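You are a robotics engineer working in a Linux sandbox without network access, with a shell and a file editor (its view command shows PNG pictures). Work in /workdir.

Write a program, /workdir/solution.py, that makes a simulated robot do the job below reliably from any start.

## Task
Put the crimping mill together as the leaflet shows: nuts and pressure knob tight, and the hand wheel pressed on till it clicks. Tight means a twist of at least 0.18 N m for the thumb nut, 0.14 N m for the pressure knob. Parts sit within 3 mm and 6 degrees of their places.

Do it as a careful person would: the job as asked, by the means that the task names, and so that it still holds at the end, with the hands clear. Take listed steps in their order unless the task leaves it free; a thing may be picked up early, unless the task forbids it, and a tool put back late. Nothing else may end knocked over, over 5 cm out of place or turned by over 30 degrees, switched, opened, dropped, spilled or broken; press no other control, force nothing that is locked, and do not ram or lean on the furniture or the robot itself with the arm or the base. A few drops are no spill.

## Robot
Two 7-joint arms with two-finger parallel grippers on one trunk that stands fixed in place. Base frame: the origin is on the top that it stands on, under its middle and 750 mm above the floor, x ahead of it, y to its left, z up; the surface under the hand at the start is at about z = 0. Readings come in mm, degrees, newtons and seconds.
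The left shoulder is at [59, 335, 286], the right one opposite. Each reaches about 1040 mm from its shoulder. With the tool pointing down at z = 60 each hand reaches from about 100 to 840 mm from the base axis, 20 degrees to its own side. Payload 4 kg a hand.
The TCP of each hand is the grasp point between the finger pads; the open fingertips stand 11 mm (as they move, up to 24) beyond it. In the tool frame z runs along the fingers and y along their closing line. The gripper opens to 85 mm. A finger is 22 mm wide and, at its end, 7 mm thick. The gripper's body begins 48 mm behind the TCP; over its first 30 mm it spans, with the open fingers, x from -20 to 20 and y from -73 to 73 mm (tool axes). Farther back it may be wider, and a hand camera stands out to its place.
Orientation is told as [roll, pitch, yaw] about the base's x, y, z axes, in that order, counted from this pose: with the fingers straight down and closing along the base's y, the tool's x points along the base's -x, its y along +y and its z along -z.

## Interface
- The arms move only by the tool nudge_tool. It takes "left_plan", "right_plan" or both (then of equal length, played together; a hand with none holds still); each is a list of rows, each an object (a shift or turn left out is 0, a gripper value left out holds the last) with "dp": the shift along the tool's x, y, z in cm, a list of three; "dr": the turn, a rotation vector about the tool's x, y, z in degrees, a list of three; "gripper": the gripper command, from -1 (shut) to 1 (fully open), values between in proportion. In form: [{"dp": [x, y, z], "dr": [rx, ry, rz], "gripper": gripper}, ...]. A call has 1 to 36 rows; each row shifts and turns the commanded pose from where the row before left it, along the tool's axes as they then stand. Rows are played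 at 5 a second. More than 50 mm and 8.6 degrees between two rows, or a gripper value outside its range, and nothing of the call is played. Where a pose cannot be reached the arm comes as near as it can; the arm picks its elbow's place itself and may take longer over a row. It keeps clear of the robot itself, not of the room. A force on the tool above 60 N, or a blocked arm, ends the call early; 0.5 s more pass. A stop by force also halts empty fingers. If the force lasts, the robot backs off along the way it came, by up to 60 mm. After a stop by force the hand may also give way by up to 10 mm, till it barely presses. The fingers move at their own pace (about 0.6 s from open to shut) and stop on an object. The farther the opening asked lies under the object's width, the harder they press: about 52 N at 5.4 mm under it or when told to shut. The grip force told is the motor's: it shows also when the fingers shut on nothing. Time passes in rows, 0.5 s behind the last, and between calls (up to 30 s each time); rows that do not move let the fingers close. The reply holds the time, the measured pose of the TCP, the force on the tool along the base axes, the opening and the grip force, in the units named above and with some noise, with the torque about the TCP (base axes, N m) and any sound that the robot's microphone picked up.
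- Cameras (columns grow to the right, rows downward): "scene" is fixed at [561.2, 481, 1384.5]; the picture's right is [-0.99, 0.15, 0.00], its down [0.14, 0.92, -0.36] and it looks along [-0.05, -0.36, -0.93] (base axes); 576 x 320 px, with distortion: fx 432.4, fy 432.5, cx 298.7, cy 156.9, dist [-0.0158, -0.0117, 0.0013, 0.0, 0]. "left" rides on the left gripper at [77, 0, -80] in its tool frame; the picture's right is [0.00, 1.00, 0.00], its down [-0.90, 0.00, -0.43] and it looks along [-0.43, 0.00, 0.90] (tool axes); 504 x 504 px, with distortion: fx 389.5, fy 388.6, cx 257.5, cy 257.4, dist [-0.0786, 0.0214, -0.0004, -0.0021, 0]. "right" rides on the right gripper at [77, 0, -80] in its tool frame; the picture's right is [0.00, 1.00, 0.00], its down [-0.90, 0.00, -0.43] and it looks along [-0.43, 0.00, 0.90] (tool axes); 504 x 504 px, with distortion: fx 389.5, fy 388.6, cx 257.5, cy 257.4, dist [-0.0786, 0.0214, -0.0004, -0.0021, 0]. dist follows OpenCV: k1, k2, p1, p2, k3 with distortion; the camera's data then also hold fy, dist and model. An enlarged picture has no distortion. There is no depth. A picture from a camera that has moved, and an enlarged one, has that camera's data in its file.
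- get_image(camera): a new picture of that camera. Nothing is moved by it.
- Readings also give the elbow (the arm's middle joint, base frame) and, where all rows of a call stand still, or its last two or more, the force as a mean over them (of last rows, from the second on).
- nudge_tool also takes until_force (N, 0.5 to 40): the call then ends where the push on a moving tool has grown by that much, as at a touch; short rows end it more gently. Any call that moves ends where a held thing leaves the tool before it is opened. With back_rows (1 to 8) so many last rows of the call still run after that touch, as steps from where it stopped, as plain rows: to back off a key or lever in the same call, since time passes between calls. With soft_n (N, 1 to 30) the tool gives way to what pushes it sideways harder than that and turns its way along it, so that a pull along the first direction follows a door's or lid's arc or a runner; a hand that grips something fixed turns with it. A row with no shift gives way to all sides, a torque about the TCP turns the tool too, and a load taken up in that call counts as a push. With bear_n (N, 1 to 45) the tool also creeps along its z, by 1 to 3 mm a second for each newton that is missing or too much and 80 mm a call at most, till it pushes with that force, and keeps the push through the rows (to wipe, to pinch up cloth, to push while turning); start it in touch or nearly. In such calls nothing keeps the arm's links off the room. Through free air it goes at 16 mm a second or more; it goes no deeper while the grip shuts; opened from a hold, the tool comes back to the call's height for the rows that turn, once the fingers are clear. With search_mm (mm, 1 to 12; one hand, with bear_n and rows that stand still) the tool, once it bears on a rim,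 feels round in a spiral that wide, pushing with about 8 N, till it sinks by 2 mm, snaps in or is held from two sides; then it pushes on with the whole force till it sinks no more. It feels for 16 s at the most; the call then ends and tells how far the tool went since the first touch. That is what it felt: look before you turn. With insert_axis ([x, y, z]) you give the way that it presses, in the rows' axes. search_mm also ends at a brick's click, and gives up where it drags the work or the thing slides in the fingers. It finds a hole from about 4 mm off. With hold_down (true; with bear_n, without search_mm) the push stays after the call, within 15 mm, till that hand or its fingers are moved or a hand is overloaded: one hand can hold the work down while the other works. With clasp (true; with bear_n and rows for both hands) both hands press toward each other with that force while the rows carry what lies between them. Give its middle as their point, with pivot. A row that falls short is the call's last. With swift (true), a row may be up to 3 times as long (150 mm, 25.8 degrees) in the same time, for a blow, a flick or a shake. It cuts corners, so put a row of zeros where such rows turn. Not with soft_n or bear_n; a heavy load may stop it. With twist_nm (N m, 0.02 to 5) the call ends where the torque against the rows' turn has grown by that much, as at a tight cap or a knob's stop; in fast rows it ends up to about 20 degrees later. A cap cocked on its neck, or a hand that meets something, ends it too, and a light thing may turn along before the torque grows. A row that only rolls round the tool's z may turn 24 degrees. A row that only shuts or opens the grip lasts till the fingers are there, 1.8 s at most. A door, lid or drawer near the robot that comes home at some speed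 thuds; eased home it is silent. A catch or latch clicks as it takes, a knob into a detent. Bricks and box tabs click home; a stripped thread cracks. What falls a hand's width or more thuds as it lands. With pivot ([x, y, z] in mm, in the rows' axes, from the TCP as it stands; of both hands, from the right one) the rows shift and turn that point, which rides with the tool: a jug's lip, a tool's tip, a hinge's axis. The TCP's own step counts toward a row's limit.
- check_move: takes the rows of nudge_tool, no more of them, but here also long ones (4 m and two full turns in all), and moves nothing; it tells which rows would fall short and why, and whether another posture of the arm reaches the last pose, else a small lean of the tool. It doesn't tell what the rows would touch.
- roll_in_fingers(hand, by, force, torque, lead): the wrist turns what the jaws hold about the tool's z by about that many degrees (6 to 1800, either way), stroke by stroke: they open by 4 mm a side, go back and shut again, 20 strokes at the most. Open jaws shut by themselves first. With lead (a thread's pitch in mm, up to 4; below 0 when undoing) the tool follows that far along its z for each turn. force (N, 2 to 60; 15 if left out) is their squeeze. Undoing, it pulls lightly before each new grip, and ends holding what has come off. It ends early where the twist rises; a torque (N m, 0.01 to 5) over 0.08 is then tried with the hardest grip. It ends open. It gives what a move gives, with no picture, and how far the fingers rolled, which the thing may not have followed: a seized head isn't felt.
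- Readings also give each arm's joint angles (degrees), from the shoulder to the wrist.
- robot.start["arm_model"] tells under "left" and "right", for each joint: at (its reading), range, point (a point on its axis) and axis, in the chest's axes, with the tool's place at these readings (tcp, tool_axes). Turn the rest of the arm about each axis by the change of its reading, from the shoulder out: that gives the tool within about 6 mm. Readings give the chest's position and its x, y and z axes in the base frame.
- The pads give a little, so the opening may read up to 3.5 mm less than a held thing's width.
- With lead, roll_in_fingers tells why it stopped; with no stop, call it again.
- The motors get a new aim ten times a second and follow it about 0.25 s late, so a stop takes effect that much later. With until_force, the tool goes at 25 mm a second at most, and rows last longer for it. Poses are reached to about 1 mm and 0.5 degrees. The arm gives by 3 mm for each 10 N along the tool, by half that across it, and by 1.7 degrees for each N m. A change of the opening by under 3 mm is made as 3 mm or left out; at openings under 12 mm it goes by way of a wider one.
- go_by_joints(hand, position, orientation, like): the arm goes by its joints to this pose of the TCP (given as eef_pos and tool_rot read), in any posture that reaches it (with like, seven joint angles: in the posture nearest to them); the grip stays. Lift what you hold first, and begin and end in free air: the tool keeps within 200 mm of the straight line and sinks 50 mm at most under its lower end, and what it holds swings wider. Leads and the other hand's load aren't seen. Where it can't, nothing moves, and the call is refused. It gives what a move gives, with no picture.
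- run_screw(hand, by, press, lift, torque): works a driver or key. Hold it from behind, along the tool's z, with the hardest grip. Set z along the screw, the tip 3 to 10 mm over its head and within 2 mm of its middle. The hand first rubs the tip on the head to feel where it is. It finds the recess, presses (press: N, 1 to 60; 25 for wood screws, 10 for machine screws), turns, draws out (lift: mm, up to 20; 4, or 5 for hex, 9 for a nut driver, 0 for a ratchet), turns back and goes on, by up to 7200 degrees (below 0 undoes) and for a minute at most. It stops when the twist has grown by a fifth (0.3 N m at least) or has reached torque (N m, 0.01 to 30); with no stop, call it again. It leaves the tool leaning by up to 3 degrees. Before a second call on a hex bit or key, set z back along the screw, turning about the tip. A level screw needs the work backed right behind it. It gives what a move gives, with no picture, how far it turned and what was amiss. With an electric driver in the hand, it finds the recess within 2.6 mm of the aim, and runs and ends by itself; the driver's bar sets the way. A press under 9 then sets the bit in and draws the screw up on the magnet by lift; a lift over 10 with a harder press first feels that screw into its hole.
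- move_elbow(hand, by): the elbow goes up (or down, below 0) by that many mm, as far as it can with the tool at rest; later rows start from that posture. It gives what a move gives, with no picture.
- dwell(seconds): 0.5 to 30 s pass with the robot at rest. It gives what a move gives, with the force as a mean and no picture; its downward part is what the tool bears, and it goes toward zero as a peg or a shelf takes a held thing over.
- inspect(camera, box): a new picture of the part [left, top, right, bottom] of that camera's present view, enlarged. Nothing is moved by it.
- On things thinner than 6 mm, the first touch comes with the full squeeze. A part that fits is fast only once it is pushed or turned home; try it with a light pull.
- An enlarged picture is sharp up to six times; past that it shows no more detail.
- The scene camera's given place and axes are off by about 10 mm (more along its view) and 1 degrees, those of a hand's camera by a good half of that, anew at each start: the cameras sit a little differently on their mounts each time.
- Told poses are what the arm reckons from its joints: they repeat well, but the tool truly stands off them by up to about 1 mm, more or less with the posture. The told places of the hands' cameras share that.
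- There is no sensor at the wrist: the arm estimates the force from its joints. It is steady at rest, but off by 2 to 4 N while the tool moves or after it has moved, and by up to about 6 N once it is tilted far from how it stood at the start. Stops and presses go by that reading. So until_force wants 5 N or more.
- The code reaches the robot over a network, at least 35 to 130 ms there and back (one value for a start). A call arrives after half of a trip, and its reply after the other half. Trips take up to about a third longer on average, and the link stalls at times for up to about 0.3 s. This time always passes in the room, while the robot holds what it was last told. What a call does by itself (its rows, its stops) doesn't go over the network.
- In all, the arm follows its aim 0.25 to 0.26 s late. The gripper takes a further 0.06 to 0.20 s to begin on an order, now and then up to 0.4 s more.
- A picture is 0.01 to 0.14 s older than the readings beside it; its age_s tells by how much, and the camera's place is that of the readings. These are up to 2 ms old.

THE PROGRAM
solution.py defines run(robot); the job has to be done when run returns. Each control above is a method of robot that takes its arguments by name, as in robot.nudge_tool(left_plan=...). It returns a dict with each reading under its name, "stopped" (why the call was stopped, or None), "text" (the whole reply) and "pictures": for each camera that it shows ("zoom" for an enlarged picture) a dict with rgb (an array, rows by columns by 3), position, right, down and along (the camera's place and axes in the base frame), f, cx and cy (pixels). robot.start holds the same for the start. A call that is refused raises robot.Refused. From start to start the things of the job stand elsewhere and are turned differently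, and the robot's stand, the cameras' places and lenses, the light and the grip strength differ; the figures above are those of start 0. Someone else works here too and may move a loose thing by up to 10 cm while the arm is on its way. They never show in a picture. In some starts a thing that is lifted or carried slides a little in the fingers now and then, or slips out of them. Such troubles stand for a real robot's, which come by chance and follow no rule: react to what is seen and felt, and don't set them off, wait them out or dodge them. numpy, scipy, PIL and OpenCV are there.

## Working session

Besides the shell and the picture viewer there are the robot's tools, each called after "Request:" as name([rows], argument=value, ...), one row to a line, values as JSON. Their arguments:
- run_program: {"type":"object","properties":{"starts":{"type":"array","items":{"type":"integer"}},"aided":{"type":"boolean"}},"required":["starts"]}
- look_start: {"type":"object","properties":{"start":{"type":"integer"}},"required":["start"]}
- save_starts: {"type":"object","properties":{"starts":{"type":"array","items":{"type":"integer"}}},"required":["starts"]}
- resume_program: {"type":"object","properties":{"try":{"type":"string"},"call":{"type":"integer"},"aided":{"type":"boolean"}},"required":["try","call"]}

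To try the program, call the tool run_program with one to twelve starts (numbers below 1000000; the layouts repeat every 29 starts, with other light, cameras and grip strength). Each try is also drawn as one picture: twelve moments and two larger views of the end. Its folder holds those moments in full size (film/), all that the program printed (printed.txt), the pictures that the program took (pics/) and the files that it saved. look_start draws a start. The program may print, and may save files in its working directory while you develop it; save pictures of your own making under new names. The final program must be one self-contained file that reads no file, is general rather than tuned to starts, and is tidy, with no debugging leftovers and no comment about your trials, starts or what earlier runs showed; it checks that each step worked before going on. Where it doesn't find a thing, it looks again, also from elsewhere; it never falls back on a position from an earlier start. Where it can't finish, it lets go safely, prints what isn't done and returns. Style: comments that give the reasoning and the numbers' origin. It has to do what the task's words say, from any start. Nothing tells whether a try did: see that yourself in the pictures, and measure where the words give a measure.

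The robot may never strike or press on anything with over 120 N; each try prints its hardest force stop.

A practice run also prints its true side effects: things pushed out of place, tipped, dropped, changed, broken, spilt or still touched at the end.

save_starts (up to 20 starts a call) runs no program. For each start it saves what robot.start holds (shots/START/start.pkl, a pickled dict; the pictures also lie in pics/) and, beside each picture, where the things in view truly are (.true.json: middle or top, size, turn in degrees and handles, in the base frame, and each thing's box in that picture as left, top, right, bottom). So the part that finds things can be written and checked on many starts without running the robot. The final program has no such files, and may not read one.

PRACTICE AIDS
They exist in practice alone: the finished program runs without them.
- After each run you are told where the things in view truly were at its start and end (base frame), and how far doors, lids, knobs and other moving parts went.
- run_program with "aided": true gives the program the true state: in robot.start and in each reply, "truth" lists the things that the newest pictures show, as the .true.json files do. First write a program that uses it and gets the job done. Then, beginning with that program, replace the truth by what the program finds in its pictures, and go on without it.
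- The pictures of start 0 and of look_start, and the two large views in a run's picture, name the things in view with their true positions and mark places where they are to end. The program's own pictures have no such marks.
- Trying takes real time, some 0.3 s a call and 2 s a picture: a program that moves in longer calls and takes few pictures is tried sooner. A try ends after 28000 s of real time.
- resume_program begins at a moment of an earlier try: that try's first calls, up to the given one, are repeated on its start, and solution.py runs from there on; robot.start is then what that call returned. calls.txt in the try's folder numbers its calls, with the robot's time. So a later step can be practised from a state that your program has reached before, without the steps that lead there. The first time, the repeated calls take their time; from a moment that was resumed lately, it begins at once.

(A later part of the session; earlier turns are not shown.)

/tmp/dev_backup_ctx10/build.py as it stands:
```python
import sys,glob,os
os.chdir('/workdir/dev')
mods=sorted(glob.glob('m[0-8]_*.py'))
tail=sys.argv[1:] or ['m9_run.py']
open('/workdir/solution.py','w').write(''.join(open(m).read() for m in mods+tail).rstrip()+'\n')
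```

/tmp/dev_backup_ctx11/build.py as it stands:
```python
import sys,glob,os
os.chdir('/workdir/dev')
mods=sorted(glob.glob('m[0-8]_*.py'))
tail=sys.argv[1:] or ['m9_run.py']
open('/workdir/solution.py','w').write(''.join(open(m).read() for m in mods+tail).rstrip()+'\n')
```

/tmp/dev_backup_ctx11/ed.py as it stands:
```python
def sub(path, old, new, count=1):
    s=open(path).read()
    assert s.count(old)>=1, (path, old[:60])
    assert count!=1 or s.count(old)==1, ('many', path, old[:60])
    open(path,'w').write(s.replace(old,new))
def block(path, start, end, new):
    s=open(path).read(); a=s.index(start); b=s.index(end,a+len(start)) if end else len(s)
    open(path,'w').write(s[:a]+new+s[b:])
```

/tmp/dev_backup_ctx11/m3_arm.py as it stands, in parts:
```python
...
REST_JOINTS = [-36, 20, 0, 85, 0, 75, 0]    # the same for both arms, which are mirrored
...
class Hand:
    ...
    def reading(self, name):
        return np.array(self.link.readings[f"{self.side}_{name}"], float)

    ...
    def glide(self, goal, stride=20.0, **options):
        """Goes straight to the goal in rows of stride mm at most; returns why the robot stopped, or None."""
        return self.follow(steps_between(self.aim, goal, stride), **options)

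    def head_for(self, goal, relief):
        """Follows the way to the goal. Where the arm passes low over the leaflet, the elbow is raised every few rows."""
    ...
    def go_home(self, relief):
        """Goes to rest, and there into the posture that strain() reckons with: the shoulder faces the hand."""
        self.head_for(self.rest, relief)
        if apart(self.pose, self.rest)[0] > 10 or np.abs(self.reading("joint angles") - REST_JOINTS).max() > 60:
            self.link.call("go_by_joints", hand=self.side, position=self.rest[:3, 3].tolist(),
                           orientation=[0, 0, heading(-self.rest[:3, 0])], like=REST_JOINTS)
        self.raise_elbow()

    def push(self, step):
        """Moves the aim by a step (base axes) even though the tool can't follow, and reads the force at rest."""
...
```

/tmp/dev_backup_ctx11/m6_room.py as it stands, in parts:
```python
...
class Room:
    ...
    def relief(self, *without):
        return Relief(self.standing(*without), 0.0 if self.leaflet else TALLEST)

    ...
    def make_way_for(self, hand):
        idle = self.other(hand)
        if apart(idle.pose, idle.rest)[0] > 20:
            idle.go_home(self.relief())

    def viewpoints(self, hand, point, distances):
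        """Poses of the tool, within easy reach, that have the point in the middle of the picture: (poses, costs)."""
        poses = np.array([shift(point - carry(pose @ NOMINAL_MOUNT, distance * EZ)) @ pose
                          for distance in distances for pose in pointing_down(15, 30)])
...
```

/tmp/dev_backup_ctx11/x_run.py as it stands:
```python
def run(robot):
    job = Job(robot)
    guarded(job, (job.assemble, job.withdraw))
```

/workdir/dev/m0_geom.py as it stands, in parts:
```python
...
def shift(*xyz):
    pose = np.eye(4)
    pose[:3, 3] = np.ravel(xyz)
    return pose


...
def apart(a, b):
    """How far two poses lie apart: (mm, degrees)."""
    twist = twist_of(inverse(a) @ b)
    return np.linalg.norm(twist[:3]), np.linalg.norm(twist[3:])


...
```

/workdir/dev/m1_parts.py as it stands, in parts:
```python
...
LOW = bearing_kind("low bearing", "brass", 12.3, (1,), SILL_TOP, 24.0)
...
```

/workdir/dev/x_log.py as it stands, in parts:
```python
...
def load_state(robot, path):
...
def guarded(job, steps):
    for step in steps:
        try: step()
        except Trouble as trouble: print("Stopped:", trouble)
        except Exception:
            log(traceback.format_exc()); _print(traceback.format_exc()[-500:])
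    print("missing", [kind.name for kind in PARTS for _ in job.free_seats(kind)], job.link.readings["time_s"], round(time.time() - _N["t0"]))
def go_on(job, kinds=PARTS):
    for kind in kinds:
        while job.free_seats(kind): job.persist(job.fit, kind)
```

```bash
cd /workdir/dev && export OMP_NUM_THREADS=1 && cat > _e.py <<'E'
from ed import *
sub('m3_arm.py','''        self.head_for(self.rest, relief)
        if apart(self.pose, self.rest)[0] > 10 or np.abs(self.reading("joint angles") - REST_JOINTS).max() > 60:
''','''        self.head_for(self.rest, relief)
        short = apart(self.pose, self.rest)[0] > 10
        if short:       # a joint is at its end, so the tool gets there unturned, up first, before it swings round
            self.glide(shift(0, 0, max(0, self.rest[2, 3] - self.aim[2, 3])) @ self.aim, 35)
            self.glide(shift((self.rest - self.aim)[:3, 3]) @ self.aim, 35)
        if short or np.abs(self.reading("joint angles") - REST_JOINTS).max() > 60:
''')
sub('m6_room.py','''        if apart(idle.pose, idle.rest)[0] > 20:
            idle.go_home(self.relief())
''','''        if apart(idle.pose, idle.rest)[0] > 20:
            idle.go_home(self.relief())
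        # A wrist that has passed through straight is bent the other way, and would soon come to its joints' ends.
        if hand.reading("joint angles")[5] < 0 and not hand.load:
            hand.go_home(self.relief())
''')
E
python3 _e.py
cat > x_res.py <<'E'
def run(robot):
    job = load_state(robot, "/workdir/runs/030_start90/state_265.pkl")
    guarded(job, (lambda: go_on(job, (LOW,)), job.withdraw))
E
python3 build.py x_log.py x_res.py; sed -n 264,267p ../runs/030_start90/calls.txt | cut -c1-150; grep -E '^      #26[0-5] ' ../runs/030_start90/log.txt | cut -c1-100
```

```text
264 502.2 s inspect
265 502.3 s inspect
266 507.1 s nudge_tool
267 508.3 s move_elbow
      #260 t=497.8 real=1.0 nudge_ r n=1  p=[520.1, -176.5, 97.5] r=[-0.2, 0.1, 157.7] F=[-0.1, 0.6,
      #263 t=502.1 real=2.5 nudge_ r n=12  p=[488.7, -232.5, 163.7] r=[-8.9, -12.1, 80.9] F=[0.0, 1.
```

Request:
resume_program(try="030_start90", call=265)

```text
start 90: the program ran to its end; ended at 736 s after 108 calls; force stops 0; side effects: none; picture: runs/031_start90/film.png
truly, at the start (base frame, mm): mill frame middle [544.0, -120.0, 55.0], turned -112.0 degrees; low bearing middle [591.0, -352.0, 11.0], turned -83.0 degrees; low bearing middle [677.0, -401.0, 11.0], turned 3.0 degrees; middle bearing middle [374.0, -333.0, 14.0], turned -102.0 degrees; middle bearing middle [640.0, -351.0, 19.0], turned -86.0 degrees; top bearing middle [648.0, -520.0, 14.0], turned -4.0 degrees; top bearing middle [568.0, -435.0, 14.0], turned 99.0 degrees; lower roller middle [496.0, -372.0, 25.0], turned 168.0 degrees; upper roller middle [428.0, -369.0, 25.0], turned 168.0 degrees; pressure bar middle [490.0, 147.0, 18.0], turned 89.0 degrees; top yoke middle [415.0, 149.0, 18.0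], turned 89.0 degrees; feed table middle [565.0, 141.0, 25.0], turned 89.0 degrees; delivery table middle [633.0, 140.0, 25.0], turned 89.0 degrees; paper guide middle [697.0, -446.0, 10.0], turned -31.0 degrees; paper guide middle [471.0, -267.0, 15.0], turned -165.0 degrees; thumb nut middle [625.0, 302.0, 13.0], turned -153.0 degrees
truly, at the end (base frame, mm): mill frame middle [544.0, -120.0, 55.0], turned -112.0 degrees; low bearing middle [567.0, -65.0, 28.0], turned -112.0 degrees; low bearing middle [521.0, -175.0, 28.0], turned 68.0 degrees; middle bearing middle [374.0, -333.0, 14.0], turned -102.0 degrees; middle bearing middle [640.0, -351.0, 19.0], turned -86.0 degrees; top bearing middle [648.0, -520.0, 14.0], turned -4.0 degrees; top bearing middle [568.0, -435.0, 14.0], turned 99.0 degrees; lower roller middle [496.0, -372.0, 25.0], turned 168.0 degrees; upper roller middle [428.0, -369.0, 25.0], turned 168.0 degrees; pressure bar middle [490.0, 147.0, 18.0], turned 89.0 degrees; top yoke middle [415.0, 149.0, 18.0], turned 89.0 degrees; feed table middle [591.0, -140.0, 26.0], turned 68.0 degrees; delivery table middle [496.0, -100.0, 26.0], turned 68.0 degrees; paper guide middle [604.0, -119.0, 51.0], turned -112.0 degrees; paper guide middle [585.0, -163.0, 51.0], turned -113.0 degrees; thumb nut middle [625.0, 302.0, 13.0], turned -153.0 degrees
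[306] Trying again: the low bearing has left the fingers.
[373] missing ['lower roller', 'middle bearing', 'middle bearing', 'upper roller', 'top bearing', 'top bearing', 'pressure bar', 'yoke', 'thumb nut', 'thumb nut', 'pressure knob', 'han 736.1 673
```

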